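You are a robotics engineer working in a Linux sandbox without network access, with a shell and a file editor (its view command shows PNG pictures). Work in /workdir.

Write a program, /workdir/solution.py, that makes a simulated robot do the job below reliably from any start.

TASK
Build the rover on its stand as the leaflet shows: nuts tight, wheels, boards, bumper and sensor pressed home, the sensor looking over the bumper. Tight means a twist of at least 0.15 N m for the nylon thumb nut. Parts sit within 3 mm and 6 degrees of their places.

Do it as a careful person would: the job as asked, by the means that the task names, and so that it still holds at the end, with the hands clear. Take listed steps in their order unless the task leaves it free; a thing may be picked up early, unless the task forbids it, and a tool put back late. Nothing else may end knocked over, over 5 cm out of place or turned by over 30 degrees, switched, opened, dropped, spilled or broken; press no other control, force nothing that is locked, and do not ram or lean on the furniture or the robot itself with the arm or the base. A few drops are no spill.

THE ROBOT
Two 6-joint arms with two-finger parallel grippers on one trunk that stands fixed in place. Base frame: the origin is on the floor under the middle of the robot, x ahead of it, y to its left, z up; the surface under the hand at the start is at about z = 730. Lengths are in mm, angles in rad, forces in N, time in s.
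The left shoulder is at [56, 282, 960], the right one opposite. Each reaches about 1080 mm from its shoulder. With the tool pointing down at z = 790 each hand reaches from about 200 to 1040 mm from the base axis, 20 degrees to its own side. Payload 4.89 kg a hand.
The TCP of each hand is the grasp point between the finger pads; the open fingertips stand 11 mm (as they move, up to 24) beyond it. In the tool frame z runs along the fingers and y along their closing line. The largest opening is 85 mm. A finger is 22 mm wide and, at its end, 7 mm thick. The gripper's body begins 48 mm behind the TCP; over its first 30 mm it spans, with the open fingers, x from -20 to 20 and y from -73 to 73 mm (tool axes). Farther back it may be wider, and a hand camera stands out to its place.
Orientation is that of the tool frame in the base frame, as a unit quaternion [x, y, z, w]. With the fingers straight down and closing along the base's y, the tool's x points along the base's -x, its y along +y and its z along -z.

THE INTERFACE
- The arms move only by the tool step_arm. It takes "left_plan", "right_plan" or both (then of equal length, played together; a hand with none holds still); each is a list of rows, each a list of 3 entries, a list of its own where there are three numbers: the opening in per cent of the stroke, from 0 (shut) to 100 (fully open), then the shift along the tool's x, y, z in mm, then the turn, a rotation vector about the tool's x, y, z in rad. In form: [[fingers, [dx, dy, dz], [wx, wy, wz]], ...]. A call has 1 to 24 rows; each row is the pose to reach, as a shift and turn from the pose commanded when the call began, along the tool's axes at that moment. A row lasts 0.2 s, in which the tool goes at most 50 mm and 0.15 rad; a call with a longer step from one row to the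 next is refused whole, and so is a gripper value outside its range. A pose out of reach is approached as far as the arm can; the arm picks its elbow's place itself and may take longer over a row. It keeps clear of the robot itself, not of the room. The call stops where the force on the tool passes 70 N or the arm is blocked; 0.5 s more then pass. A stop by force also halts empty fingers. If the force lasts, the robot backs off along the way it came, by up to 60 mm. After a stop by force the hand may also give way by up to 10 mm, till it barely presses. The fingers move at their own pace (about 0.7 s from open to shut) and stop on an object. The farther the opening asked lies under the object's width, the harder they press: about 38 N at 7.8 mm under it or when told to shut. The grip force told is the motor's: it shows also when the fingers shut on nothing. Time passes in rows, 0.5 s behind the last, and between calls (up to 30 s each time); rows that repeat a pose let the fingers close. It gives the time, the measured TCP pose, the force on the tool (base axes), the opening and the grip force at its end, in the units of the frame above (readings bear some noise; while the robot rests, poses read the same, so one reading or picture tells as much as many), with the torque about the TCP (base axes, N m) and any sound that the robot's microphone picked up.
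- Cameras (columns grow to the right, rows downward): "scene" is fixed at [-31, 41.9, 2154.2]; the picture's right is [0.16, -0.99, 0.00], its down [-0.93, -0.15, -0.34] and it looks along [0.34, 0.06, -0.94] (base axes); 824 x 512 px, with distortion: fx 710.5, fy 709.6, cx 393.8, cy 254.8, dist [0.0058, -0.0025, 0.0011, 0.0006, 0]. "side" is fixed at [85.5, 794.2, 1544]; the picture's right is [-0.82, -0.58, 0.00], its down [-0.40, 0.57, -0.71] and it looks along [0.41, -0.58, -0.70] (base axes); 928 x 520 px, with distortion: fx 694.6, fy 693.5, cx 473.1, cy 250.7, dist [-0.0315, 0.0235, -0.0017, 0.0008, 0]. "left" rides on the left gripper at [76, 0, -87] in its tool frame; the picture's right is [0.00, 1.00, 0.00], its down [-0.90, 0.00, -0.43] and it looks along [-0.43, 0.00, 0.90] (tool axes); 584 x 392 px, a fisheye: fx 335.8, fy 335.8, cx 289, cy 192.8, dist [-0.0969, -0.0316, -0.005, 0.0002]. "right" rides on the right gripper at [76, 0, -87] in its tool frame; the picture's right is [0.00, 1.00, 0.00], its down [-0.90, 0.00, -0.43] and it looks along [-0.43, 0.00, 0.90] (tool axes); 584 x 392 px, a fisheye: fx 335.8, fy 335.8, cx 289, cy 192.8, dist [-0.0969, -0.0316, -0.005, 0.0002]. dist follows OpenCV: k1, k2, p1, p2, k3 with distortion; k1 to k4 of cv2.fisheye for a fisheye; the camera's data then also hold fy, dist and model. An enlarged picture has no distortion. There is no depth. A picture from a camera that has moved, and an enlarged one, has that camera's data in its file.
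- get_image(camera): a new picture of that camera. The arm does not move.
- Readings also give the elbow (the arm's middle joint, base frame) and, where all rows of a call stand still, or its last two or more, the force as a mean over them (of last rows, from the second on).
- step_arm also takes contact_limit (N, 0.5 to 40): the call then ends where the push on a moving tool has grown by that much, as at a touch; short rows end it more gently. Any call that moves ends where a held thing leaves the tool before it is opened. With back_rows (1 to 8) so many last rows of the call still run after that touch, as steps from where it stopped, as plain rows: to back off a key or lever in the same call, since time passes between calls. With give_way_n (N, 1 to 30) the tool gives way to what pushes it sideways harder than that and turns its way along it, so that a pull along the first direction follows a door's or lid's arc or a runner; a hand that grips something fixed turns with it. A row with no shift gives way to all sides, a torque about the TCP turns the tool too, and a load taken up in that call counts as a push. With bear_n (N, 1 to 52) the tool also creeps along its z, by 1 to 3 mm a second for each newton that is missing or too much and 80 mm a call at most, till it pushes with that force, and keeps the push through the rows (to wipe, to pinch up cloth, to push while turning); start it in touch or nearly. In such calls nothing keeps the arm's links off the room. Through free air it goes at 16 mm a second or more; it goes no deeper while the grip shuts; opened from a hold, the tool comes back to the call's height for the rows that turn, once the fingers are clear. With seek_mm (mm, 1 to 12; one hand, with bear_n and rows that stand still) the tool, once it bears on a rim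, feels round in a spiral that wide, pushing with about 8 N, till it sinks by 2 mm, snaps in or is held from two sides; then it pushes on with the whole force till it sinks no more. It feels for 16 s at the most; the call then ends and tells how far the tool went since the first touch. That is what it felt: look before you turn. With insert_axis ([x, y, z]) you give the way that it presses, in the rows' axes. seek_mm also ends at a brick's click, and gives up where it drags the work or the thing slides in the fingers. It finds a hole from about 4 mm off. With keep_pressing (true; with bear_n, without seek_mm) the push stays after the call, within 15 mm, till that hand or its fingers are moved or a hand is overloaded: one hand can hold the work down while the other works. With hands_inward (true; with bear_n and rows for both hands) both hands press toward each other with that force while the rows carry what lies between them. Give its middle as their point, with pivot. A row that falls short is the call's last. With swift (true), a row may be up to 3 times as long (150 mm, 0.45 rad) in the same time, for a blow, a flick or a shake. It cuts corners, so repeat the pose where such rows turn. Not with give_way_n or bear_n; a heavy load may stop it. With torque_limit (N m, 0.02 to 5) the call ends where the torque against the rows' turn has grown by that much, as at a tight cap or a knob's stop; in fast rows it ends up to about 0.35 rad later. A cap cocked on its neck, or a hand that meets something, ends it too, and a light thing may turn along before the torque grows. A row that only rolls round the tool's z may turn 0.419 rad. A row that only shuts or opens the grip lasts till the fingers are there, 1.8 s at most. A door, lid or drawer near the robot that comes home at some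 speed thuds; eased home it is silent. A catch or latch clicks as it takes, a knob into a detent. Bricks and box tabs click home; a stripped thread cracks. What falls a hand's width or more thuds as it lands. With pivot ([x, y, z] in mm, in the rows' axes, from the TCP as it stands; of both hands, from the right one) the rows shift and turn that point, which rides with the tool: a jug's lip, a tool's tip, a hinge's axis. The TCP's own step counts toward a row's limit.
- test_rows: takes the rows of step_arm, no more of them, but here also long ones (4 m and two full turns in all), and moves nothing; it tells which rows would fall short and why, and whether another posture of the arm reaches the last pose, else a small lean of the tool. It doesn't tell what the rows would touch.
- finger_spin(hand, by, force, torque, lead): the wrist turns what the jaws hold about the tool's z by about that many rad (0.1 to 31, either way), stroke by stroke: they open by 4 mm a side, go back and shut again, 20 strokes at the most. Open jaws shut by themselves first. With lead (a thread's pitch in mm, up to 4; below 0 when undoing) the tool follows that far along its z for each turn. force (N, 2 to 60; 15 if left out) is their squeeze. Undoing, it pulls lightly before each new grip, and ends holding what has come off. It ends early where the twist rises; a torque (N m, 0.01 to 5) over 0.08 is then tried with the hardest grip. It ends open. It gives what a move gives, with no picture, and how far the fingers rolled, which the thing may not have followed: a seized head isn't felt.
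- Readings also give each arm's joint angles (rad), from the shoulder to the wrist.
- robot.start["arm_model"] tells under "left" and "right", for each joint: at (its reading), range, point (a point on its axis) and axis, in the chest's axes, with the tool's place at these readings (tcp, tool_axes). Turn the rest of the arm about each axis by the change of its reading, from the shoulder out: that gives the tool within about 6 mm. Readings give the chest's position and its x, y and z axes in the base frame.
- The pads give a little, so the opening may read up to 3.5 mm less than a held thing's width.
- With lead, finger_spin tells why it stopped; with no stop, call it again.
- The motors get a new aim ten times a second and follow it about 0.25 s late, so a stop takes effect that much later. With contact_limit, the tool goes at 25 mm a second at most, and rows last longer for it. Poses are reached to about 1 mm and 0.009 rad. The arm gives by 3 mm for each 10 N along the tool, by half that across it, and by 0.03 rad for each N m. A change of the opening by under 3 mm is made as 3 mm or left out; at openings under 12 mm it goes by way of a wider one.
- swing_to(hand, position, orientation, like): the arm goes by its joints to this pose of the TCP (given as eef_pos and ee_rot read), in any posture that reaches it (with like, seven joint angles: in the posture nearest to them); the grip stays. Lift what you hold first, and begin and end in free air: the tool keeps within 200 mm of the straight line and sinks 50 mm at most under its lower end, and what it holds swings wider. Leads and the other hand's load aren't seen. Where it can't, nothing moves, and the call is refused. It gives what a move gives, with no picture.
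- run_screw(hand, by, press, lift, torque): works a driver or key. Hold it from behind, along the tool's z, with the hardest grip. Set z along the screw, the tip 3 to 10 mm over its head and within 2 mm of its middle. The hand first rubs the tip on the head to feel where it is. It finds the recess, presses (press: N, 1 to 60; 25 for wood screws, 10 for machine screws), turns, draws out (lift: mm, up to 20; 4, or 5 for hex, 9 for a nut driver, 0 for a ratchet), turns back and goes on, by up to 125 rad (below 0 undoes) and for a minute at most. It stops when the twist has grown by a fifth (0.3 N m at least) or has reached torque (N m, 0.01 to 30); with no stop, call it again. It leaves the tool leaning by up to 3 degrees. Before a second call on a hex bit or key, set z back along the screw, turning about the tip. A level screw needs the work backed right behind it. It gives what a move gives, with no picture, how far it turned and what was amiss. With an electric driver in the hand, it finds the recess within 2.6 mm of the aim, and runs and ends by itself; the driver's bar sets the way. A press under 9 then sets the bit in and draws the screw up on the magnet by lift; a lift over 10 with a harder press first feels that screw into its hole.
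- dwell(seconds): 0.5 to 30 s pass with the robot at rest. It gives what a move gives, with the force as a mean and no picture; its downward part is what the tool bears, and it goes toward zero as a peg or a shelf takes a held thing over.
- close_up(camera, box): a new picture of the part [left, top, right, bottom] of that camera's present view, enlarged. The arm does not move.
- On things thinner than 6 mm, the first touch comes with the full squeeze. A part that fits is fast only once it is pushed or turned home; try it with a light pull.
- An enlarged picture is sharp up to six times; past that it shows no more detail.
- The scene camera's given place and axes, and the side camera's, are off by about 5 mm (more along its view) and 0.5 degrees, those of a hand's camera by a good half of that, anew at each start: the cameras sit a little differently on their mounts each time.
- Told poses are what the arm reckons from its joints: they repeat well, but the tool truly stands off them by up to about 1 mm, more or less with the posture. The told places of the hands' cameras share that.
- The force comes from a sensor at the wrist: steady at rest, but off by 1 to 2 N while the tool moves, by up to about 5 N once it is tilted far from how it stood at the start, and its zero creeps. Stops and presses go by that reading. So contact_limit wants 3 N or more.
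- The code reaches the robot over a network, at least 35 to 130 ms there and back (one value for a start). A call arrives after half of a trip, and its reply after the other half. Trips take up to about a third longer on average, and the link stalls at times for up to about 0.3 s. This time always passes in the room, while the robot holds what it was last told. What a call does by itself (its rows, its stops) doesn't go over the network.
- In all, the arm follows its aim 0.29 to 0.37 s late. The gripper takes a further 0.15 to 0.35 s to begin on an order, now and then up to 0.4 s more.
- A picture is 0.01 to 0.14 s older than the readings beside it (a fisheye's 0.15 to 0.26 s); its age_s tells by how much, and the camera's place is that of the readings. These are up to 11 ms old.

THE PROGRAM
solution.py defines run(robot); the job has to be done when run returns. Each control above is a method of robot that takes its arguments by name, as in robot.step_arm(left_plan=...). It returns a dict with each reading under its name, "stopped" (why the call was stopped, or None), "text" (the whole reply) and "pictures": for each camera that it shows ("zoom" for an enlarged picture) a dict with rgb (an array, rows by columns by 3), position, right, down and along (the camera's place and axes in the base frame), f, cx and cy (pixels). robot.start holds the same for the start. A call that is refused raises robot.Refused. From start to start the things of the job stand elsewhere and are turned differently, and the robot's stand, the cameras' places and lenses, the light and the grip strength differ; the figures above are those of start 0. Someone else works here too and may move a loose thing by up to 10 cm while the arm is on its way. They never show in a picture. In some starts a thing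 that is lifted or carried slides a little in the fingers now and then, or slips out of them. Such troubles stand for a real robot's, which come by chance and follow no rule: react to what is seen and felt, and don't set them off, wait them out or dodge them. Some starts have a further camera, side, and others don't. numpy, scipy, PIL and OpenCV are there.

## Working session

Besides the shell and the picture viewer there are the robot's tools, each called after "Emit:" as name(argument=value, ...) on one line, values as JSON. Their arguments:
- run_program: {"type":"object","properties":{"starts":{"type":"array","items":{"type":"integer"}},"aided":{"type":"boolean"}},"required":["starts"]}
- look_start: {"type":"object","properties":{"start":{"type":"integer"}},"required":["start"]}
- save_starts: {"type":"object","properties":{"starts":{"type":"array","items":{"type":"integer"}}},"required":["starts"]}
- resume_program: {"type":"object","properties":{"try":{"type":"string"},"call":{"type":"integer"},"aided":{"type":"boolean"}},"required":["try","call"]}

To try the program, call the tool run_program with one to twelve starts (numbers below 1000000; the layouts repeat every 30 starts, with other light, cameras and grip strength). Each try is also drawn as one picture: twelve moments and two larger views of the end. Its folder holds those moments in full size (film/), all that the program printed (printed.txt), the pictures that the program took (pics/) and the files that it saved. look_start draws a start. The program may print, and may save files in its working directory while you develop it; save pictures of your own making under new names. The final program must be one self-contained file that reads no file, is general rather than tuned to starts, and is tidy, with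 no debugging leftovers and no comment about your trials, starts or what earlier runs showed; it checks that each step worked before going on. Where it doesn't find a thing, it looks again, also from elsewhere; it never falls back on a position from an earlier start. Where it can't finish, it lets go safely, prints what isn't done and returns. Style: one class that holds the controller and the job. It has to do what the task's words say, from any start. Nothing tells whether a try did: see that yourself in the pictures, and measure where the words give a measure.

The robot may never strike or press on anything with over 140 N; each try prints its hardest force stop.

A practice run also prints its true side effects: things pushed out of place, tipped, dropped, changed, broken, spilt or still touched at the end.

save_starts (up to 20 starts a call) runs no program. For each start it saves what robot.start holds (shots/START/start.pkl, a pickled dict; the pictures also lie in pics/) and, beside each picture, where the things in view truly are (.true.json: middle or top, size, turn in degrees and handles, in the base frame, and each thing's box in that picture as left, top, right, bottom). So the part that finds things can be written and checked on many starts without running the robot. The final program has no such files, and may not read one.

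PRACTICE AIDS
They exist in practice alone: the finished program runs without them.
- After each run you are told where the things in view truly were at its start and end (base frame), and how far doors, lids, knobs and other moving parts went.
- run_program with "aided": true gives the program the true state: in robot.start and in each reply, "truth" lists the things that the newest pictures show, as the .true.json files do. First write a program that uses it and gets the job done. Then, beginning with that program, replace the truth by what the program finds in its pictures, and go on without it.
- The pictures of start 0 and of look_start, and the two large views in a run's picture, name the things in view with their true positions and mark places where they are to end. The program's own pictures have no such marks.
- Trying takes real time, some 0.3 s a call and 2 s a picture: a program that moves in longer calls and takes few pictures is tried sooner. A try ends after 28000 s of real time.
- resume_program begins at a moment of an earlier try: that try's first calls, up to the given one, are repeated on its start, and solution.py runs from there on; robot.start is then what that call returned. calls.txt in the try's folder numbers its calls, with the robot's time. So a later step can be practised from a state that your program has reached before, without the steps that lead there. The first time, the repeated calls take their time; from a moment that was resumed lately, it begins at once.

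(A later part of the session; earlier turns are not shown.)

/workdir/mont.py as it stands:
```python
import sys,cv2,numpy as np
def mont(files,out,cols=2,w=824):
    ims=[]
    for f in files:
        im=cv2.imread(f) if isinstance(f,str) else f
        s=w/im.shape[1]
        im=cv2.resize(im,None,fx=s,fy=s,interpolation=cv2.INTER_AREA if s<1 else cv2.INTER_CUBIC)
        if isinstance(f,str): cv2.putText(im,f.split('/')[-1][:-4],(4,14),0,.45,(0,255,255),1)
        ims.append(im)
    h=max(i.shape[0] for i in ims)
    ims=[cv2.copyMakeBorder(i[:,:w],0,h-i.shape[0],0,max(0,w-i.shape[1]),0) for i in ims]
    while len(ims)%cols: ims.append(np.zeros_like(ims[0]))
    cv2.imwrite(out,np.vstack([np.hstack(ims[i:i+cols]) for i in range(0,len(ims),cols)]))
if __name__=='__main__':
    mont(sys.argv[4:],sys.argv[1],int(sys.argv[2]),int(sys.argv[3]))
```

```bash
cd /workdir; for s in 17 18; do echo == $s; n=$(grep -n "PLAN nut.*spot" runs/018_start$s/trace.txt | head -1 | cut -d: -f1); tail -n +$n runs/018_start$s/trace.txt | grep -v "rover\|host\|CHECK" | cut -c1-230 | head -48; done
```

```text
== 17
[514 980] PLAN nut left cost 0.16 w 22.60 rooms 4.00 4.00 spot [520.1   34.34 800.98] z [-0. -0. -1.] [-0. -0. -1.] tip [0.  0.  2.5]
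[518 991] hover nut 0.73 0.73 [ 0.09  0.05 -0.    0.    0.    0.  ]
[520 996] gripped 22.70 22.60 38.30 [-1.2, 0.5, 0.3]
[525 1002] load 0.92 0 2 [ 0.22 -0.01  0.06 -0.01  0.02  0.  ]
[525 1002] off [ -0.04   0.55 -29.63  -0.02   0.1   -0.12]
[528 1006] load 0.89 0 2 [ 0.23  0.42  0.06 -0.01  0.01  0.  ]
[528 1006] off [ -0.85  -0.18 -15.02  -0.02   0.09  -0.11]
[530 1010] in 6.22 [ 0.05  0.22 -6.22 -0.22 -0.16  0.01] [-0.3 -0.3  1. ]
[531 1012] sought 7 6.22 [ 0.05  0.32 -6.22 -0.22 -0.16  0.01] [-2.   1.   7.5]
[532 1029] sought 12 5.12 [ 0.65  2.02 -5.12  0.18 -0.55  5.08] [-7.7  0.6  8. ]
[535 1032] load 0.85 1 2 [-0.53 -0.12 -0.44 -0.01 -1.92 -0.01]
[535 1032] off [ -2.78  -0.53 -18.77   0.22  -1.58  -1.4 ]
[538 1035] load 0.87 0 2 [-0.23  0.4  -0.02  0.   -0.    0.  ]
[538 1035] off [  0.26  -0.45 -14.36  -0.15   0.22   0.21]
[540 1038] in 5.46 [ 0.66  1.25 -5.46  0.24 -0.08 -0.24] [-0.8  0.1  0.6]
[541 1041] sought 7 5.36 [ 0.56  1.15 -5.36  0.36 -0.18 -0.01] [-5.8  0.4  8. ]
[542 1047] STOP stopped in row 8 (left hand): it sank and bears again, or is held from two sides; the commanded pose is now th [1.54 1.58]
[542 1047] sought 12 4.96 [ 1.96  0.65 -4.96  0.    0.7   1.25] [ 2.7  0.  -0.9]
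[545 1050] load 0.86 1 2 [-0.32 -0.19 -0.68 -0.01 -0.66 -0.01]
[545 1050] off [ -0.66  -0.03 -21.72   0.42  -0.84  -0.29]
[548 1052] load 0.87 0 2 [0.18 0.02 0.   0.   0.   0.  ]
[548 1052] off [ -0.38   0.11 -14.53  -0.16   0.     0.28]
[550 1056] in 9.53 [ 0.52  0.31 -9.53 -0.15  0.01 -0.19] [-1.  -0.5  0.6]
[551 1058] sought 7 5.42 [ 0.62  0.41 -5.43 -0.04  0.02 -0.19] [-3.6 -1.9  7.6]
[552 1064] STOP stopped in row 8 (left hand): it sank and bears again, or is held from two sides; the commanded pose is now th [2.02 1.75]
[552 1064] sought 12 5.32 [ 0.32  2.41 -5.33 -0.16 -0.22  1.54] [-1.4  0.7  1. ]
[553 1065] TROUBLE the nut doesn't go in
[561 1079] load 0.88 0 2 [-1.45 -0.47 -0.1  -0.01  0.01 -0.  ]
[577 1108] reconsider nut [0.68 0.48 0.69 0.68 0.49 0.69 0.48 0.31] [ -0.42  -0.43   0.07  -1.39   1.08 179.61] tilt 1.16
[577 1108] PLAN nut right cost 0.09 w 22.60 rooms 4.00 4.00 spot [662.75  33.91 799.26] z [ 0.02 -0.01 -1.  ] [-0. -0. -1.] tip [0. 0. 4.]
[580 1113] hover nut 0.66 0.80 [-0.1   0.06  0.04 -0.14  0.33 -0.01]
[582 1118] gripped 22.00 22.60 38.70 [-0.8, -0.1, 0.6]
[587 1127] load 0.92 0 2 [-0.04 -0.1  -0.02 -0.    0.01  0.  ]
[587 1127] off [  0.42  -1.28 -30.06  -0.3   -0.03  -0.33]
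[590 1130] load 0.86 0 2 [0.26 0.07 0.   0.   0.01 0.  ]
[590 1130] off [ -0.2    0.03 -14.14  -0.3   -0.03   0.03]
[592 1134] in 9.74 [-0.1   0.13 -9.74  0.25 -0.19  0.03] [-1.3 -0.7  0.9]
[593 1136] sought 7 8.74 [ 0.2   0.23 -8.74  0.25 -0.19  0.03] [-0.9 -0.5  1.3]
[594 1153] sought 12 4.94 [ 1.1   1.23 -4.94 -1.32  2.07 -0.45] [ -4.8 -10.4   8.9]
[597 1156] load 0.85 1 2 [-0.29 -0.01 -0.93 -0.01 -1.63 -0.  ]
[597 1156] off [  0.09  -0.03 -18.24   0.71   0.12   2.33]
[600 1159] load 0.87 0 2 [-0.01  0.1  -0.01 -0.    0.   -0.  ]
[600 1159] off [  0.78  -0.24 -14.37   0.2   -0.11   0.28]
[602 1163] in 9.87 [-0.72  0.16 -9.87  0.14 -0.02 -0.22] [-0.3 -0.9  0.9]
[603 1165] sought 7 9.27 [-0.42  0.26 -9.27  0.37 -0.13 -0.22] [-3.7 -4.5  8.2]
[604 1173] STOP stopped in row 8 (right hand): it sank and bears again, or is held from two sides; the commanded pose is now t [5.96 2.62]
[604 1173] sought 12 4.87 [ 1.88  3.56 -4.87 -1.75  1.26  0.46] [ 0.8 -0.8  1.9]
[607 1176] load 0.86 0 2 [-0.14 -0.03 -0.03 -0.   -0.01 -0.  ]
== 18
[514 1102] PLAN nut left cost 0.00 w 22.60 rooms 4.00 4.00 spot [713.46  35.5  800.54] z [ 0.  0. -1.] [-0.  0. -1.] tip [0.  0.  2.5]
[518 1113] hover nut 0.61 0.51 [ 0.12  0.04 -0.    0.    0.    0.  ]
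[520 1118] gripped 23.50 22.60 44.80 [0.5, -0.3, 0.3]
[525 1125] load 0.86 0 2 [-0.33  0.75 -0.    0.02  0.01  0.  ]
[525 1125] off [  0.19   0.91 -29.07  -0.01  -0.16  -0.11]
[528 1128] load 0.75 0 2 [ 0.07 -0.1   0.01  0.02  0.01  0.  ]
[528 1128] off [ -0.93   0.46 -14.7   -0.01  -0.17  -0.2 ]
[530 1133] in 3.70 [ 0.37 -0.34 -3.7   0.07  0.48  0.22] [-0.7  0.9  0.1]
[531 1136] sought 7 3.60 [ 0.27 -0.24 -3.6   0.07  0.48  0.22] [-2.6  1.7  7.7]
[532 1141] STOP stopped in row 8 (left hand): it sank and bears again, or is held from two sides; the commanded pose is now th [1.64 0.09]
[532 1141] sought 12 3.30 [ 1.07 -1.64 -3.3   0.07  0.48  0.12] [1.7 0.4 0.3]
[533 1144] pressed 8  0.10 [-1.2  1.4  8. ]
[537 1148] nut [0.2  0.88 0.88 0.88 0.88] [-2.37  6.11  6.16  6.17  6.18]
[539 1150] finger_spin {'hand': 'left', 'by': 12.5, 'torque': 0.23, 'lead': 1.0} {'fingers rolled': 12.497, 'strokes': 5}
[539 1202] spun [ 0.58  1.02  3.29  0.64 -0.09 -4.08] 33.20
[541 1203] nut [0.78 0.83 0.83 0.83 0.84] [3.98 4.25 4.27 4.28 4.32]
[543 1204] finger_spin {'hand': 'left', 'by': 12.5, 'torque': 0.23, 'lead': 1.0} {'fingers rolled': 12.497, 'strokes': 5}
[543 1256] spun [ 1.49  0.26  1.39  0.72  0.74 -3.98] 32.70
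[545 1258] nut [0.84 0.84 0.84 0.84 0.78] [2.48 2.52 2.53 2.56 3.11]
[547 1259] finger_spin {'hand': 'left', 'by': 12.5, 'torque': 0.23, 'lead': 1.0} {'fingers rolled': 12.497, 'strokes': 5}
[547 1310] spun [ 2.61  1.18  2.6  -0.59  1.01 -3.98] 32.70
[549 1312] nut [0.86 0.86 0.86 0.84 0.26] [1.01 1.03 1.04 1.33 6.45]
[551 1313] finger_spin {'hand': 'left', 'by': 12.5, 'torque': 0.23, 'lead': 1.0} {'stopped': 'the twist at the wrist rose to the torque asked for', 'fingers rolled': 0.314, 'strokes': 2}
[551 1327] spun [-0.02  0.11 -0.05  0.24 -0.42 34.66] 32.70
[553 1328] nut [0.85 0.86 0.85 0.28 0.26] [0.85 0.86 0.89 3.28 7.65]
[563 1344] reconsider nut [0.74 0.47 0.73 0.7  0.46 0.71 0.3  0.31] [-0.33  0.74  1.2   0.08 -0.01 -3.34] tilt 0.00
[563 1344] PLAN nut left cost 0.00 w 22.60 rooms 4.00 4.00 spot [569.51  35.47 799.91] z [ 0. -0. -1.] [-0.  0. -1.] tip [0.  0.  2.5]
[566 1352] hover nut 0.59 0.50 [ 0.13 -0.03 -0.    0.    0.    0.  ]
[568 1358] gripped 22.40 22.60 44.50 [0.3, -0.7, 0.3]
[574 1369] load 0.84 1 2 [-2.01  0.53 -1.25 -0.01  1.3   0.  ]
[574 1369] off [ -2.98  -1.63 -30.73   0.65  -0.96   0.34]
[577 1372] load 0.83 0 2 [-0.21  0.1  -0.02 -0.    0.    0.  ]
[577 1372] off [  0.     0.61 -14.27   0.06  -0.19  -0.05]
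[579 1377] in 5.17 [-0.2  -0.79 -5.17  0.36  0.02 -0.15] [-0.1 -0.3  0. ]
[580 1379] sought 7 5.07 [-0.3  -0.59 -5.07  0.14 -0.05 -0.16] [-2.   1.6  8.9]
[581 1384] STOP stopped in row 8 (left hand): it sank and bears again, or is held from two sides; the commanded pose is now th [1.05 0.65]
[581 1384] sought 12 4.98 [-0.6   0.41 -4.97 -0.09 -0.11  0.45] [-0.4  1.  -0.3]
[584 1387] load 0.87 0 2 [-0.21  0.02 -0.01  0.    0.01 -0.  ]
[584 1387] off [ -0.67   0.64 -21.15  -0.06  -0.24  -1.08]
[587 1390] load 0.88 0 2 [-0.2  -0.06 -0.02  0.    0.01 -0.  ]
[587 1390] off [ -0.32  -0.23 -14.31  -0.1   -0.16   0.1 ]
[589 1395] in 4.91 [ 0.18 -0.33 -4.91 -0.03  0.45  0.11] [ 1.  -0.4 -0.2]
[590 1397] sought 7 4.81 [ 0.18 -0.33 -4.81 -0.03  0.45  0.11] [-1.4  1.   8.6]
[591 1414] sought 12 4.70 [ 1.38 -0.63 -4.71  0.14  0.74 -0.72] [0.9 1.3 8.6]
[594 1417] load 0.88 0 2 [ 0.13 -0.25 -0.01 -0.    0.01  0.  ]
[594 1417] off [ -2.09   1.06 -17.98   0.03  -0.27  -1.87]
[597 1420] load 0.83 0 2 [-0.23  0.28 -0.01  0.    0.02  0.  ]
[597 1420] off [ -0.16   0.36 -13.94  -0.22  -0.36  -0.1 ]
```

View /workdir/runs/018_start17/film.png

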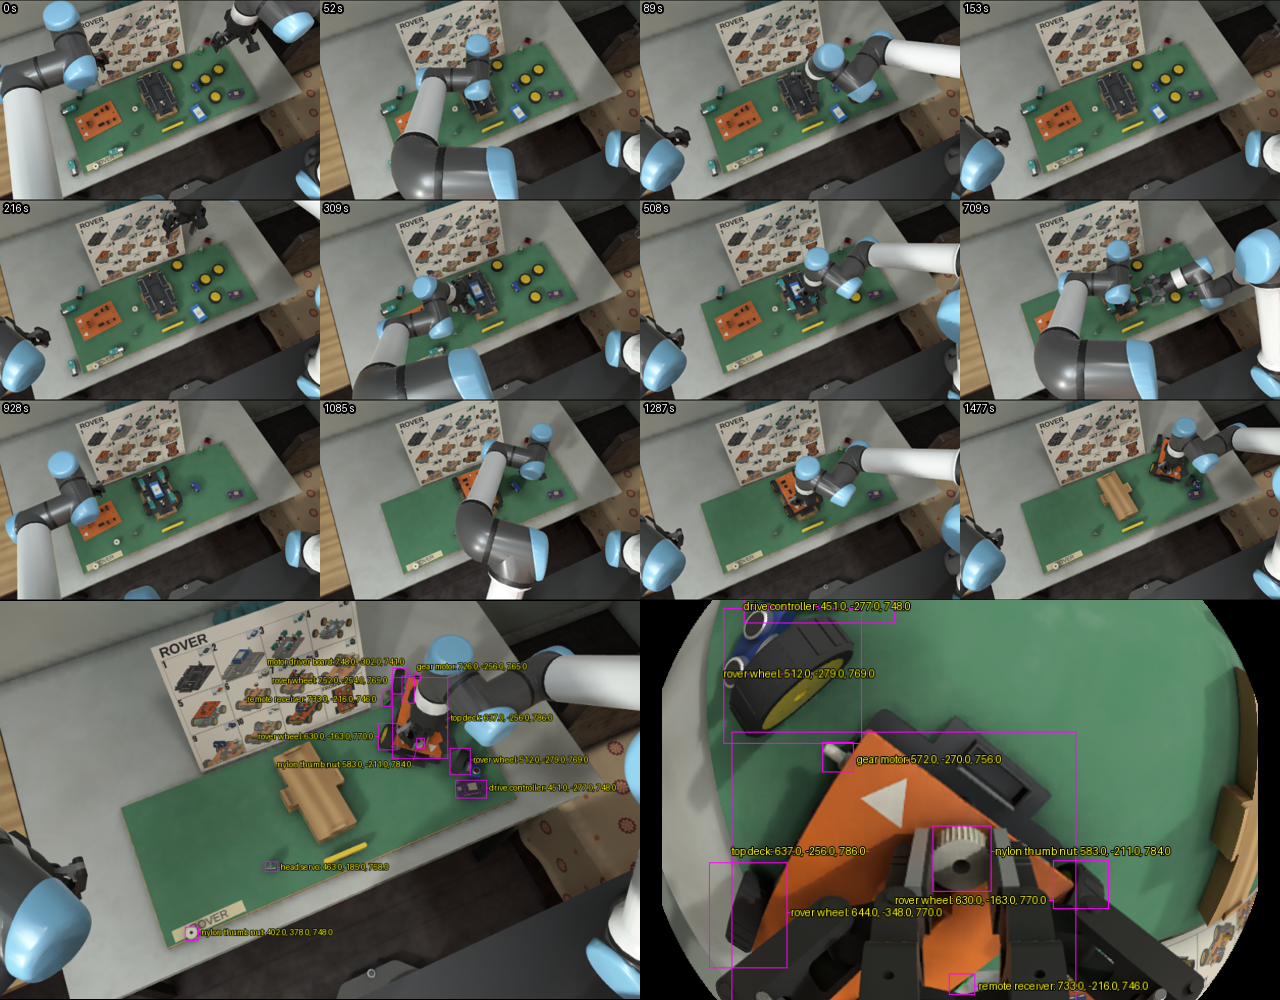

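```bash
cd /workdir; s=17; tail -n +1 runs/018_start$s/trace.txt | awk -F'[][ ]' '$2>=607' | grep -v "host\|CHECK" | cut -c1-200 | head -64
```

```text
[607 1176] load 0.86 0 2 [-0.14 -0.03 -0.03 -0.   -0.01 -0.  ]
[607 1176] rover 0.94 [-0.05  0.16 -0.12  0.01 -0.   -0.69]
[607 1176] off [  0.1   -0.92 -20.91  -0.15   0.18  -0.9 ]
[610 1179] load 0.84 0 2 [ 0.08 -0.17 -0.02 -0.   -0.   -0.  ]
[610 1179] rover 0.93 [-0.13  0.08  0.05  0.01 -0.   -0.11]
[610 1179] off [  0.11  -0.1  -14.67   0.32  -0.06   0.13]
[612 1182] in 9.67 [ 0.01  0.2  -9.67 -0.05  0.23  0.13] [-0.9  0.1  0.3]
[613 1185] sought 7 5.07 [ 0.41  0.9  -5.07  0.   -0.02  0.13] [-3.3 -3.2 -0.7]
[614 1202] sought 12 4.47 [ 1.91  2.4  -4.47 -1.2   0.8  -0.76] [2.8 2.1 6. ]
[615 1203] TROUBLE the nut doesn't go in
[622 1214] load 0.90 1 2 [ 0.12  0.4  -0.09 -0.02  1.24 -0.  ]
[636 1236] reconsider nut [0.65 0.43 0.65 0.67 0.43 0.66 0.3  0.44] [-0.26  0.2   0.27 -0.59  0.35  1.79] tilt 0.60
[636 1236] PLAN nut right cost 0.09 w 22.60 rooms 4.00 4.00 spot [520.07  34.08 800.14] z [-0.01 -0.01 -1.  ] [-0.  0. -1.] tip [0. 0. 4.]
[639 1243] hover nut 0.63 0.77 [-0.06  0.28  1.08  0.48 -0.35 -0.  ]
[641 1247] gripped 22.00 22.60 38.40 [-1.4, -0.1, 1.3]
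[647 1261] load 0.94 0 2 [-0.63 -0.01  0.01 -0.    0.02  0.  ]
[647 1261] rover 0.92 [-0.67 -0.12 -0.67 -0.01 -0.02 -0.27]
[647 1261] off [ -0.25   0.59 -30.71  -0.19  -0.07  -0.29]
[650 1264] load 0.94 0 2 [-0.14 -0.12  0.02 -0.01  0.01  0.  ]
[650 1264] rover 0.93 [-0.24  0.2   0.12 -0.   -0.01 -0.02]
[650 1264] off [ -0.04  -0.7  -13.67  -0.18  -0.07  -0.32]
[652 1268] in 6.07 [ 0.26  0.7  -6.07 -0.18  0.16  0.25] [-0.9 -0.6  0.9]
[653 1270] sought 7 6.07 [ 0.26  0.6  -6.07 -0.07  0.05  0.26] [-2.1 -2.2  5.5]
[654 1287] sought 12 5.67 [ 3.46  2.1  -5.67  0.27  0.16 -0.2 ] [-1.8  1.2  7.9]
[655 1289] STOP None [5.1  0.49]
[657 1290] load 0.90 1 2 [-0.5  -0.02  0.03 -0.01 -2.94 -0.01]
[657 1290] rover 0.21 [-2.73  1.96  0.99 -0.01  0.02  1.16]
[657 1290] TROUBLE the rover isn't where it was
[665 1304] load 0.86 1 2 [ 0.79  0.3   0.33 -0.01  6.58  0.03]
[667 1306] TROUBLE the right arm was stopped (stopped in row 4 (right hand): the force on the tool changed by as much as was asked; the commanded pose now lies on the row's line, as far along as the t
[671 1312] STOP None [8.88 0.68]
[673 1313] load 0.83 1 2 [ 1.32  0.48 -0.2   0.07  7.97  0.03]
[674 1315] STOP None [6.68 0.54]
[675 1315] step_arm {'contact_limit': 8} {'stopped': "stopped in row 4 (right hand): the force on the tool changed by as much as was asked; the commanded pose now lies on the row's line, as far along 
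[675 1316] TROUBLE the right arm was stopped (stopped in row 4 (right hand): the force on the tool changed by as much as was asked; the commanded pose now lies on the row's line, as far along as the t
[681 1322] load 0.82 1 2 [ 0.23 -0.09 -2.06 -0.03  4.6   0.03]
[683 1325] TROUBLE the right arm was stopped (stopped in row 5 (right hand): the force on the tool changed by as much as was asked; the commanded pose now lies on the row's line, as far along as the t
[689 1332] load 0.77 4 5 [ 0.31 -0.29 -0.88 -0.02 -9.55 -0.05]
[691 1336] TROUBLE the right arm was stopped (stopped in row 5 (right hand): the force on the tool changed by as much as was asked; the commanded pose now lies on the row's line, as far along as the t
[697 1342] load 0.82 1 2 [-0.52 -0.01  0.59 -0.04 -2.22 -0.01]
[699 1345] TROUBLE the right arm was stopped (stopped in row 5 (right hand): the force on the tool changed by as much as was asked; the commanded pose now lies on the row's line, as far along as the t
[705 1351] load 0.84 1 2 [ 0.09 -0.17 -0.62 -0.02  5.08  0.02]
[707 1354] TROUBLE the right arm was stopped (stopped in row 5 (right hand): the force on the tool changed by as much as was asked; the commanded pose now lies on the row's line, as far along as the t
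[713 1361] load 0.84 1 2 [-0.15  0.41  0.33  0.01 -4.29 -0.02]
[715 1364] TROUBLE the right arm was stopped (stopped in row 5 (right hand): the force on the tool changed by as much as was asked; the commanded pose now lies on the row's line, as far along as the t
[721 1371] load 0.86 0 2 [-0.37 -0.1   0.02  0.    0.03  0.  ]
[723 1374] TROUBLE the right arm was stopped (stopped in row 5 (right hand): the force on the tool changed by as much as was asked; the commanded pose now lies on the row's line, as far along as the t
[729 1380] load 0.85 1 2 [ 0.96  0.18 -0.42  0.02  4.55  0.02]
[731 1383] TROUBLE the right arm was stopped (stopped in row 5 (right hand): the force on the tool changed by as much as was asked; the commanded pose now lies on the row's line, as far along as the t
[737 1390] load 0.83 1 2 [-0.44 -0.3   0.08 -0.02 -4.39 -0.02]
[739 1393] TROUBLE the right arm was stopped (stopped in row 5 (right hand): the force on the tool changed by as much as was asked; the commanded pose now lies on the row's line, as far along as the t
[745 1400] load 0.86 1 2 [ 0.48  0.13 -0.42 -0.02  3.19  0.01]
[747 1403] TROUBLE the right arm was stopped (stopped in row 5 (right hand): the force on the tool changed by as much as was asked; the commanded pose now lies on the row's line, as far along as the t
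[753 1409] load 0.85 1 2 [-0.32  0.09  0.06 -0.   -2.69 -0.01]
[755 1412] TROUBLE the right arm was stopped (stopped in row 5 (right hand): the force on the tool changed by as much as was asked; the commanded pose now lies on the row's line, as far along as the t
[761 1419] load 0.83 1 2 [-0.21 -0.13 -0.21 -0.01 -1.35 -0.  ]
[763 1422] TROUBLE the right arm was stopped (stopped in row 5 (right hand): the force on the tool changed by as much as was asked; the commanded pose now lies on the row's line, as far along as the t
[769 1428] load 0.87 0 2 [-0.09  0.32  0.    0.    0.01  0.  ]
[771 1431] TROUBLE the right arm was stopped (stopped in row 5 (right hand): the force on the tool changed by as much as was asked; the commanded pose now lies on the row's line, as far along as the t
[777 1437] load 0.87 0 2 [ 0.04 -0.23 -0.01 -0.   -0.    0.  ]
[779 1440] TROUBLE the right arm was stopped (stopped in row 5 (right hand): the force on the tool changed by as much as was asked; the commanded pose now lies on the row's line, as far along as the t
[785 1446] load 0.84 1 2 [ 0.28 -0.11 -0.27 -0.01  0.91  0.  ]
[787 1449] TROUBLE the right arm was stopped (stopped in row 5 (right hand): the force on the tool changed by as much as was asked; the commanded pose now lies on the row's line, as far along as the t
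[793 1456] load 0.86 0 2 [ 0.45  0.15  0.03  0.   -0.   -0.  ]
```

```bash
cd /workdir; s=16; n=$(grep -n "PLAN nut" runs/018_start$s/trace.txt | head -1 | cut -d: -f1); tail -n +$n runs/018_start$s/trace.txt | grep "PLAN\|TROUBLE\|finger_spin\|\] nut\|\] in \|STOP" | cut -c1-210 | head -130
```

```text
[447 907] PLAN nut left cost 11.15 w 22.60 rooms 2.00 4.00 shift [647.   260.   753.27] z [ 0.35  0.34 -0.87] [-0.87  0.   -0.5 ] tip [0.17 0.   8.71]
[471 952] PLAN nut left cost 1.00 w 22.60 rooms 1.00 4.00 spot [668.99 -15.23 801.04] z [-0. -0. -1.] [-0.  0. -1.] tip [0.  0.  2.5]
[486 980] in 6.31 [ 0.    0.45 -6.31  0.47 -0.07  0.22] [-0.7  1.  -0.4]
[488 990] STOP stopped in row 8 (left hand): it sank and bears again, or is held from two sides; the commanded pose is now th [1.22 0.77]
[496 1000] in 6.06 [ 0.67  0.11 -6.06  0.   -0.03  0.22] [-0.7 -0.2 -0.1]
[498 1009] STOP stopped in row 8 (left hand): it sank and bears again, or is held from two sides; the commanded pose is now th [1.71 1.04]
[506 1019] in 5.92 [-0.4   0.14 -5.92 -0.19 -0.33  0.02] [0.  0.1 0.3]
[508 1030] STOP stopped in row 8 (left hand): it sank and bears again, or is held from two sides; the commanded pose is now th [0.71 0.36]
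[509 1031] TROUBLE the nut doesn't go in
[532 1074] PLAN nut right cost 0.09 w 22.60 rooms 4.00 4.00 spot [811.19 -18.79 799.22] z [ 0. -0. -1.] [-0.  0. -1.] tip [0. 0. 4.]
[540 1092] STOP stopped in row 8 (right hand): the held thing left the tool; the commanded pose is now the measured one [66.16 43.46]
[541 1094] TROUBLE the nut slipped out of the fingers
[556 1115] PLAN nut right cost 0.09 w 22.60 rooms 4.00 4.00 spot [811.19 -18.79 799.22] z [-0.01  0.   -1.  ] [-0.  0. -1.] tip [0. 0. 4.]
[572 1146] in 9.14 [-0.11  0.07 -9.14 -0.28  0.16  0.23] [0.2 0.3 0.3]
[582 1175] in 7.99 [-0.01 -0.47 -7.99 -0.03 -0.05  0.04] [ 0.   1.4 -0.5]
[589 1200] nut [0.18 0.89 0.89 0.89 0.9 ] [-2.7   5.25  5.26  5.26  5.27]
[591 1202] finger_spin {'hand': 'right', 'by': 12.5, 'torque': 0.23, 'lead': 1.0} {'fingers rolled': 12.497, 'strokes': 5}
[593 1246] nut [0.87 0.87 0.87 0.87 0.87] [4.54 4.57 4.58 4.59 4.59]
[595 1248] finger_spin {'hand': 'right', 'by': 12.5, 'torque': 0.23, 'lead': 1.0} {'fingers rolled': 12.497, 'strokes': 5}
[597 1299] nut [0.88 0.88 0.88 0.88 0.88] [2.44 2.45 2.45 2.46 2.49]
[599 1301] finger_spin {'hand': 'right', 'by': 12.5, 'torque': 0.23, 'lead': 1.0} {'fingers rolled': 12.497, 'strokes': 5}
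[601 1353] nut [0.72 0.73 0.73 0.72 0.16] [0.35 0.38 0.4  0.55 9.62]
[603 1354] finger_spin {'hand': 'right', 'by': 12.5, 'torque': 0.23, 'lead': 1.0} {'stopped': 'the twist at the wrist rose to the torque asked for', 'fingers rolled': 0.628, 'strokes': 2}
[605 1370] nut [0.77 0.77 0.77 0.72 0.15] [0.59 0.6  0.65 0.99 7.24]
[615 1388] PLAN nut left cost 2.09 w 22.60 rooms 4.00 4.00 shift [696.   188.   741.67] z [ 0.71 -0.05 -0.71] [ 0.61  0.35 -0.71] tip [0.95 0.   8.05]
[640 1440] PLAN nut left cost 0.00 w 22.60 rooms 4.00 4.00 spot [666.22 -16.34 799.78] z [-0.  0. -1.] [-0.  0. -1.] tip [0.  0.  2.5]
[655 1469] in 5.58 [-0.6  -0.78 -5.58  0.13 -0.12  0.12] [ 1.  -0.6  0.8]
[657 1476] STOP stopped in row 8 (left hand): it sank and bears again, or is held from two sides; the commanded pose is now th [0.86 0.28]
[665 1488] in 5.26 [ 0.23 -0.08 -5.26  0.05  0.54  0.44] [-0.9  0.3  0.6]
[667 1504] STOP stopped in row 8 (left hand): it sank and bears again, or is held from two sides; the commanded pose is now th [1.18 0.91]
[675 1514] in 5.45 [ 0.41 -0.01 -5.45 -0.26  0.11  0.28] [ 0.7 -0.4  1. ]
[678 1535] TROUBLE the nut doesn't go in
[701 1578] PLAN nut right cost 0.09 w 22.60 rooms 4.00 4.00 spot [665.53 -17.82 799.53] z [ 0. -0. -1.] [-0.  0. -1.] tip [0. 0. 4.]
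[709 1596] STOP stopped in row 6 (right hand): the held thing left the tool; the commanded pose is now the measured one [101.66  28.25]
[710 1598] TROUBLE the nut slipped out of the fingers
[725 1617] PLAN nut right cost 20.69 w 22.60 rooms 2.00 4.00 shift [ 620.   -216.    755.67] z [-0.01  0.01 -1.  ] [-0.  0. -1.] tip [ 0.  0. 11.]
[749 1658] PLAN nut right cost 20.69 w 22.60 rooms 2.00 4.00 shift [ 620.   -216.    755.67] z [-0.01  0.01 -1.  ] [-0.  0. -1.] tip [ 0.  0. 11.]
[774 1705] PLAN nut right cost 0.75 w 22.60 rooms 2.00 4.00 spot [665.53 -17.82 799.53] z [-0.04  0.03 -1.  ] [-0.  0. -1.] tip [0. 0. 7.]
[789 1732] in -1.46 [ 0.42  0.01  1.46  0.08 -0.03  0.4 ] [ 0.7  0.3 -0.1]
[794 1738] nut [0.69 0.33 0.26 0.24 0.19] [-3.49 -0.77  4.68  6.71  7.85]
[796 1740] finger_spin {'hand': 'right', 'by': 12.5, 'torque': 0.23, 'lead': 1.0} {'fingers rolled': 12.497, 'strokes': 6}
[798 1791] nut [0.62 0.25 0.24 0.28 0.23] [-2.85 -0.48  6.    7.58  8.59]
[800 1793] finger_spin {'hand': 'right', 'by': 12.5, 'torque': 0.23, 'lead': 1.0} {'fingers rolled': 12.497, 'strokes': 6}
[802 1845] nut [0.49 0.16 0.22 0.25 0.19] [-2.94  2.65  5.68  7.26  7.9 ]
[804 1846] finger_spin {'hand': 'right', 'by': 12.5, 'torque': 0.23, 'lead': 1.0} {'fingers rolled': 12.497, 'strokes': 6}
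[806 1898] nut [0.75 0.27 0.23 0.33 0.24] [-2.98  0.15  6.36  7.6   8.21]
[808 1900] finger_spin {'hand': 'right', 'by': 12.5, 'torque': 0.23, 'lead': 1.0} {'fingers rolled': 12.497, 'strokes': 6}
[810 1952] nut [0.48 0.25 0.23 0.24 0.23] [-2.68 -0.1   6.19  7.7   8.21]
[812 1954] finger_spin {'hand': 'right', 'by': 12.5, 'torque': 0.23, 'lead': 1.0} {'fingers rolled': 12.497, 'strokes': 6}
[814 2005] nut [0.82 0.26 0.17 0.34 0.32] [-2.42 -0.58  5.56  8.02  8.64]
[816 2007] finger_spin {'hand': 'right', 'by': 12.5, 'torque': 0.23, 'lead': 1.0} {'fingers rolled': 12.497, 'strokes': 6}
[818 2059] nut [0.65 0.32 0.17 0.34 0.23] [-2.41 -0.71  5.63  7.84  8.66]
[820 2060] finger_spin {'hand': 'right', 'by': 12.5, 'torque': 0.23, 'lead': 1.0} {'fingers rolled': 12.497, 'strokes': 6}
[820 2111] TROUBLE the nut doesn't come tight
[832 2128] PLAN nut right cost 0.75 w 22.60 rooms 2.00 4.00 spot [664.43 -18.81 799.6 ] z [-0.03  0.03 -1.  ] [ 0.  0. -1.] tip [0. 0. 7.]
[846 2150] in -2.13 [-0.74 -0.28  2.13  0.11 -0.18  0.09] [ 0.1 -0.3  0.3]
[851 2156] nut [0.69 0.35 0.24 0.22 0.19] [-3.34 -0.77  4.9   6.82  7.86]
[853 2158] finger_spin {'hand': 'right', 'by': 12.5, 'torque': 0.23, 'lead': 1.0} {'fingers rolled': 12.497, 'strokes': 6}
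[855 2214] nut [0.57 0.23 0.16 0.32 0.26] [-2.13  0.3   5.46  7.91  8.59]
[857 2216] finger_spin {'hand': 'right', 'by': 12.5, 'torque': 0.23, 'lead': 1.0} {'fingers rolled': 12.497, 'strokes': 6}
[859 2268] nut [0.77 0.27 0.2  0.31 0.3 ] [-2.51 -0.27  5.29  7.7   8.52]
[861 2270] finger_spin {'hand': 'right', 'by': 12.5, 'torque': 0.23, 'lead': 1.0} {'fingers rolled': 12.497, 'strokes': 6}
[863 2321] nut [0.61 0.23 0.24 0.26 0.23] [-2.87  0.31  6.26  7.66  8.31]
[865 2323] finger_spin {'hand': 'right', 'by': 12.5, 'torque': 0.23, 'lead': 1.0} {'fingers rolled': 12.497, 'strokes': 6}
[867 2375] nut [0.81 0.26 0.19 0.32 0.33] [-2.56 -0.17  5.13  7.97  8.41]
[869 2376] finger_spin {'hand': 'right', 'by': 12.5, 'torque': 0.23, 'lead': 1.0} {'fingers rolled': 12.497, 'strokes': 6}
[871 2428] nut [0.8  0.25 0.23 0.34 0.25] [-2.92 -0.75  6.39  7.45  8.23]
[873 2430] finger_spin {'hand': 'right', 'by': 12.5, 'torque': 0.23, 'lead': 1.0} {'fingers rolled': 12.497, 'strokes': 6}
[875 2481] nut [0.82 0.39 0.16 0.33 0.32] [-2.1  -0.93  5.24  8.16  9.01]
[877 2483] finger_spin {'hand': 'right', 'by': 12.5, 'torque': 0.23, 'lead': 1.0} {'fingers rolled': 12.497, 'strokes': 6}
[877 2534] TROUBLE the nut doesn't come tight
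[889 2550] PLAN nut right cost 0.75 w 22.60 rooms 2.00 4.00 spot [664.64 -19.35 799.59] z [-0.02  0.03 -1.  ] [ 0.  0. -1.] tip [0. 0. 7.]
[903 2573] in 6.69 [-0.27  0.48 -6.69  0.1  -0.29  0.08] [1.  0.  0.3]
[909 2582] nut [0.58 0.23 0.2  0.25 0.13] [-3.73  1.12  4.82  6.    8.37]
[911 2583] finger_spin {'hand': 'right', 'by': 12.5, 'torque': 0.23, 'lead': 1.0} {'fingers rolled': 12.497, 'strokes': 6}
[913 2635] nut [0.66 0.19 0.31 0.22 0.18] [-3.73  3.58  5.89  6.89  7.95]
[915 2637] finger_spin {'hand': 'right', 'by': 12.5, 'torque': 0.23, 'lead': 1.0} {'fingers rolled': 12.497, 'strokes': 6}
[917 2689] nut [0.64 0.17 0.28 0.24 0.21] [-3.74  4.06  6.23  7.28  7.94]
[919 2691] finger_spin {'hand': 'right', 'by': 12.5, 'torque': 0.23, 'lead': 1.0} {'stopped': 'the grip shut on nothing', 'fingers rolled': 0.017, 'strokes': 1}
[921 2707] nut [0.17 0.27 0.28 0.24 0.25] [-0.48  6.11  7.51  7.93  8.13]
[921 2707] TROUBLE the nut isn't on its stud
[933 2724] PLAN nut right cost 0.75 w 22.60 rooms 2.00 4.00 spot [664.72 -18.83 799.45] z [-0.02  0.03 -1.  ] [ 0.  0. -1.] tip [0. 0. 7.]
[947 2748] in -1.72 [-0.11 -0.36  1.72 -0.1   0.2  -0.21] [ 0.6 -0.3  0.3]
[952 2754] nut [0.49 0.32 0.25 0.23 0.14] [-3.14 -0.39  5.01  6.69  8.3 ]
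[954 2756] finger_spin {'hand': 'right', 'by': 12.5, 'torque': 0.23, 'lead': 1.0} {'fingers rolled': 12.497, 'strokes': 6}
[956 2808] nut [0.5  0.19 0.24 0.26 0.21] [-2.3   0.51  6.03  7.79  8.69]
[958 2809] finger_spin {'hand': 'right', 'by': 12.5, 'torque': 0.23, 'lead': 1.0} {'fingers rolled': 12.497, 'strokes': 6}
[960 2867] nut [0.49 0.15 0.22 0.25 0.23] [-2.63  1.39  6.    7.4   8.23]
[962 2869] finger_spin {'hand': 'right', 'by': 12.5, 'torque': 0.23, 'lead': 1.0} {'fingers rolled': 12.497, 'strokes': 6}
[964 2920] nut [0.8  0.23 0.17 0.39 0.34] [-2.69 -0.55  5.88  7.95  8.32]
[966 2922] finger_spin {'hand': 'right', 'by': 12.5, 'torque': 0.23, 'lead': 1.0} {'fingers rolled': 12.497, 'strokes': 6}
[968 2974] nut [0.8  0.28 0.17 0.36 0.35] [-2.49 -0.48  5.4   8.22  8.48]
[970 2976] finger_spin {'hand': 'right', 'by': 12.5, 'torque': 0.23, 'lead': 1.0} {'fingers rolled': 12.497, 'strokes': 6}
[972 3028] nut [0.53 0.27 0.26 0.27 0.24] [-2.49 -0.33  6.28  7.69  8.37]
[974 3030] finger_spin {'hand': 'right', 'by': 12.5, 'torque': 0.23, 'lead': 1.0} {'fingers rolled': 12.497, 'strokes': 6}
[976 3081] nut [0.82 0.31 0.2  0.31 0.33] [-2.42 -0.67  5.7   7.8   8.7 ]
[978 3083] finger_spin {'hand': 'right', 'by': 12.5, 'torque': 0.23, 'lead': 1.0} {'stopped': 'the force on the tool passed its limit at 70 N (the readings are from after the stop); the commanded pose is now th
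[978 3107] TROUBLE the nut doesn't come tight
[990 3125] PLAN nut left cost 11.82 w 22.60 rooms 1.00 4.00 shift [699.5  194.06 753.27] z [ 0.43 -0.25 -0.87] [-0.43 -0.75 -0.5 ] tip [0.17 0.   8.71]
[1015 3175] PLAN nut left cost 2.09 w 22.60 rooms 4.00 4.00 shift [696.   188.   741.67] z [ 0.36  0.61 -0.71] [ 0.71  0.   -0.71] tip [0.95 0.   8.05]
[1038 3220] PLAN nut left cost 0.01 w 22.60 rooms 4.00 4.00 spot [664.63 -19.97 799.62] z [ 0.  0. -1.] [ 0.  0. -1.] tip [0.  0.  2.5]
[1054 3250] in 9.99 [-0.24 -0.42 -9.99 -0.04 -0.06  0.36] [ 0.   1.  -1.7]
[1064 3280] in 6.41 [-0.18 -0.56 -6.41 -0.15  0.01  0.29] [-0.5 -1.2  1.4]
[1066 3288] STOP stopped in row 8 (left hand): it sank and bears again, or is held from two sides; the commanded pose is now th [5.52 0.7 ]
[1071 3294] nut [0.36 0.39 0.39 0.39 0.32] [2.81 3.31 3.5  3.85 4.86]
[1073 3296] finger_spin {'hand': 'left', 'by': 12.5, 'torque': 0.23, 'lead': 1.0} {'stops so far': '1, the hardest at 70 N', 'fingers rolled': 12.497, 'strokes': 5}
[1075 3347] nut [0.68 0.68 0.68 0.7  0.59] [2.55 2.6  2.65 2.72 3.36]
[1077 3349] finger_spin {'hand': 'left', 'by': 12.5, 'torque': 0.23, 'lead': 1.0} {'stops so far': '1, the hardest at 70 N', 'fingers rolled': 12.497, 'strokes': 5}
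[1079 3401] nut [0.66 0.72 0.71 0.36 0.25] [0.58 0.75 0.89 2.42 7.83]
[1081 3403] finger_spin {'hand': 'left', 'by': 12.5, 'torque': 0.23, 'lead': 1.0} {'stops so far': '1, the hardest at 70 N', 'fingers rolled': 12.497, 'strokes': 5}
[1083 3461] nut [0.73 0.73 0.27 0.32 0.35] [-1.24 -1.2   1.17  6.84  8.22]
[1085 3462] finger_spin {'hand': 'left', 'by': 12.5, 'torque': 0.23, 'lead': 1.0} {'stopped': 'the twist at the wrist rose to the torque asked for', 'stops so far': '1, the hardest at 70 N', 'fingers rolled': 0
[1087 3485] nut [0.49 0.49 0.49 0.3  0.19] [0.55 0.72 0.95 2.68 6.68]
[1092 3498] PLAN controller right cost 0.34 w 32.00 rooms 4.00 4.00 spot [741.24 -21.37 799.88] z [ 0. -0. -1.] [ 0.  0. -1.] tip [0.  0.  2.9]
[1107 3523] in 7.31 [-0.32 -0.01 -7.31  0.19  0.09  0.23] [-0.7 -0.3  0.2]
[1121 3547] PLAN receiver right cost 2.13 w 40.00 rooms 4.00 4.00 shift [ 620.   -216.    741.57] z [-0.17  0.06 -0.98] [ 0.    0.5  -0.87] tip [0.   1.38 6.66]
[1140 3584] PLAN receiver right cost 0.60 w 24.00 rooms 4.00 4.00 spot [784.43 -52.33 799.92] z [ 0.26  0.   -0.97] [ 0.26  0.   -0.97] tip [1.32 0.   4.13]
[1155 3608] in 9.83 [ 0.85  0.   -9.83 -0.26  0.28 -0.14] [ 0.  -1.7  0.4]
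[1165 3637] in 6.90 [ 0.74 -0.17 -6.9   0.21  0.   -0.25] [-1.  -0.2  0.7]
[1179 3660] PLAN motor driver right cost 0.51 w 30.00 rooms 4.00 4.00 spot [782.87   7.27 799.2 ] z [-0.01  0.26 -0.97] [ 0.26 -0.   -0.97] tip [1.32 0.   4.13]
[1195 3690] in 7.36 [ 0.06 -0.64 -7.36 -0.02  0.17  0.06] [-0.7 -0.7  0.8]
[1197 3694] STOP stopped in row 8 (right hand): it sank and bears again, or is held from two sides; the commanded pose is now t [5.74 0.63]
[1211 3720] PLAN servo left cost 0.30 w 12.00 rooms 4.00 4.00 spot [697.39 -20.82 799.17] z [ 0. -0. -1.] [ 0.  0. -1.] tip [-0.   0.  15.5]
[1226 3747] in 14.31 [  0.04  -0.47 -14.31   0.25  -0.09  -0.22] [0.5 0.6 0.3]
[1228 3756] STOP stopped in row 8 (left hand): it sank and bears again, or is held from two sides; the commanded pose is now th [4.22 1.88]
[1238 3776] PLAN sensor right cost 0.03 w 20.50 rooms 4.00 4.00 spot [697.45 -21.36 827.36] z [ 0.  0. -1.] [ 0.  0. -1.] tip [ 0.25 -0.   12.  ]
[1252 3802] in 1.80 [-0.25 -0.35 -1.8   0.11 -0.18 -0.13] [0.  0.8 0.7]
[1266 3829] PLAN bumper left cost 3.25 w 10.20 rooms 4.00 2.00 spot [640.24 -20.99 782.63] z [-0.  0. -1.] [ 0.  0. -1.] tip [  0.  -22.   18.8]
[1282 3858] in 9.31 [ 0.21 -0.11 -9.31  0.02  0.06 -0.18] [ 0.1 -0.1  0.2]
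[1298 3884] STOP None [5.1  0.32]
```

```bash
cd /workdir; cat sv.py; awk -F'[][ ]' '$2>=700 && $2<=795' runs/018_start16/trace.txt | cut -c1-220; ls runs/018_start16/views | awk -F. '$1>=700 && $1<=800' | tr '\n' ' '
```

```text
"""sv.py run call[,call..] [cols] [size]: overlay of the things known at the NEXT view (or same with 's') on stored views"""
import sys,glob,os
exec(open('/workdir/lib.py').read())
from mont import mont
def overlay(v,items,g=1.4,s=1.0,col=(0,255,255)):
    im=cv2.resize((255*(v.rgb[:,:,::-1]/255.)**(1/g)).astype(np.uint8),None,fx=s,fy=s,interpolation=cv2.INTER_CUBIC)
    for b,p in items:
        i=seen_edges(b,p,v,[(bb,pp) for bb,pp in items if bb is not b or pp is not p])
        for q in project(v,place(p,b.points[i])): cv2.circle(im,tuple(int(x) for x in ((q+.5)*s-.5)*16),int(16*max(1,s*.7)),col,-1,cv2.LINE_AA,4)
    return im
def rundir(r): return sorted(glob.glob(f'/workdir/runs/{r}*'))[0]
if __name__=='__main__':
    d=rundir(sys.argv[1]); files=sorted(glob.glob(d+'/views/*.pkl')); ns=[int(os.path.basename(f)[:4]) for f in files]
    ims=[]; size=int(sys.argv[4]) if len(sys.argv)>4 else 584
    want=[]
    for a in sys.argv[2].split(','):
        mode=a.lstrip('0123456789-'); a=a[:len(a)-len(mode)]
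        lo,hi=(map(int,a.split('-')) if '-' in a else (int(a),int(a)))
        want+=[(n,mode) for n in ns if lo<=n<=hi]
    for n,mode in want:
        k=ns.index(n); v=load_view(files[k]); w=v
        if 'n' in mode and k+1<len(files): w=load_view(files[k+1])
        if 'c' in mode: w=Record(things=Unpick(open([f for f in sorted(glob.glob(d+'/ck/*')) if int(f[-8:-4])>=n][0],'rb')).load()['things'],load=None)
        items=[] if 'r' in mode else [(t.part.body,t.pose) for t in w.things]+([(w.load.part.body,v.tool@w.grip)] if w.load and v.load else [])
        im=overlay(v,items,s=max(1,size/584)); cv2.putText(im,f'{n} {v.why} {v.side}',(4,16),0,.6,(0,0,255),2); ims.append(im)
    mont(ims,'/workdir/v/a.png',min(len(ims),int(sys.argv[3]) if len(sys.argv)>3 else 3),size)
[701 1578] reconsider nut [0.68 0.41 0.67 0.68 0.39 0.67 0.3  0.42] [-0.9  -0.22 -0.26 -0.44  0.38  0.97] tilt 0.31
[701 1578] PLAN nut right cost 0.09 w 22.60 rooms 4.00 4.00 spot [665.53 -17.82 799.53] z [ 0. -0. -1.] [-0.  0. -1.] tip [0. 0. 4.]
[704 1586] hover nut 0.58 0.43 [ 0.02  0.04  0.2   0.73 -0.01  0.  ]
[706 1591] gripped 22.50 22.60 29.20 [1.0, 0.7, 0.8]
[709 1594] step_arm {} {'stopped': 'stopped in row 6 (right hand): the held thing left the tool; the commanded pose is now the measured one', 'heard': 'thud', 'stopped in row 6 (right hand)': 'the held thing left the too
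[709 1596] STOP stopped in row 6 (right hand): the held thing left the tool; the commanded pose is now the measured one [101.66  28.25]
[710 1598] TROUBLE the nut slipped out of the fingers
[710 1598] CHECKPOINT move
[713 1601] CHECKPOINT move
[725 1617] reconsider nut [0.62 0.6  0.62 0.62 0.39 0.27 0.6  0.32 0.56] [   0.83   -0.08   12.54    8.11 -179.48   -0.71] tilt 179.43
[725 1617] PLAN nut right cost 20.69 w 22.60 rooms 2.00 4.00 shift [ 620.   -216.    755.67] z [-0.01  0.01 -1.  ] [-0.  0. -1.] tip [ 0.  0. 11.]
[729 1625] hover nut 0.55 0.51 [ 0.01 -0.07  0.08  0.12 -0.02 -0.  ]
[731 1630] gripped 22.80 22.60 28.60 [0.9, -0.2, 0.2]
[735 1635] load 0.84 0 2 [-0.93  0.19 -0.04 -0.    0.    0.  ]
[740 1645] CHECKPOINT move
[749 1658] reconsider nut [0.6  0.58 0.59 0.58 0.36 0.27 0.58 0.3  0.58] [-0.63  0.12 -0.1   0.55  0.33  3.1 ] tilt 179.40
[749 1658] PLAN nut right cost 20.69 w 22.60 rooms 2.00 4.00 shift [ 620.   -216.    755.67] z [-0.01  0.01 -1.  ] [-0.  0. -1.] tip [ 0.  0. 11.]
[753 1669] hover nut 0.52 0.61 [-0.22  0.07  0.27 -0.36 -0.75 -0.  ]
[755 1674] gripped 22.80 22.60 28.20 [1.9, 0.3, -0.2]
[760 1683] load 0.84 0 2 [-0.7   0.11 -0.04  0.    0.01  0.  ]
[765 1693] CHECKPOINT move
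[774 1705] reconsider nut [0.59 0.6  0.59 0.38 0.58 0.59 0.31 0.58] [  -0.5     0.38  -17.77 -177.37  -15.85    2.4 ] tilt 2.69
[774 1705] PLAN nut right cost 0.75 w 22.60 rooms 2.00 4.00 spot [665.53 -17.82 799.53] z [-0.04  0.03 -1.  ] [-0.  0. -1.] tip [0. 0. 7.]
[777 1711] hover nut 0.48 0.56 [-0.08  0.03  0.38  0.85  0.52 -0.01]
[779 1716] gripped 22.80 22.60 28.70 [1.3, -0.3, -0.4]
[784 1723] load 0.77 1 2 [ 0.08  0.15 -0.86 -0.   -1.43  0.  ]
[784 1723] rover 0.91 [-1.02 -0.12  0.14 -0.01 -0.03  0.01]
[784 1723] off [ -0.18  -0.75 -29.45   0.45   1.42  -0.19]
[787 1726] load 0.77 1 2 [ 0.11 -0.05 -0.18 -0.02 -0.59  0.  ]
[787 1726] rover 0.89 [-0.01  0.13  0.12 -0.   -0.02  0.  ]
[787 1726] off [ -0.28  -0.09 -14.14   0.42   0.73  -0.17]
[789 1732] in -1.46 [ 0.42  0.01  1.46  0.08 -0.03  0.4 ] [ 0.7  0.3 -0.1]
[790 1734] pressed 8  2.30 [ 0.7 -0.4  7.7]
[794 1738] rover 0.86 [ 0.03 -0.2   0.06 -0.   -0.01  0.14]
[794 1738] nut [0.69 0.33 0.26 0.24 0.19] [-3.49 -0.77  4.68  6.71  7.85]
0701.pkl 0704.pkl 0716.pkl 0719.pkl 0722.pkl 0725.pkl 0729.pkl 0735.pkl 0743.pkl 0746.pkl 0749.pkl 0753.pkl 0760.pkl 0768.pkl 0771.pkl 0774.pkl 0777.pkl 0784.pkl 0787.pkl 0794.pkl 0798.pkl 
```

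```bash
cd /workdir; python3 sv.py 018_start16 716r,722r,725r,746r,749r,771r,774r,784r,794r 3 440; grep -h "nut" runs/018_start16/printed.txt | head -3
```

```text
Trouble: the nut doesn't go in
Trouble: the nut slipped out of the fingers
Trouble: the nut doesn't go in
```

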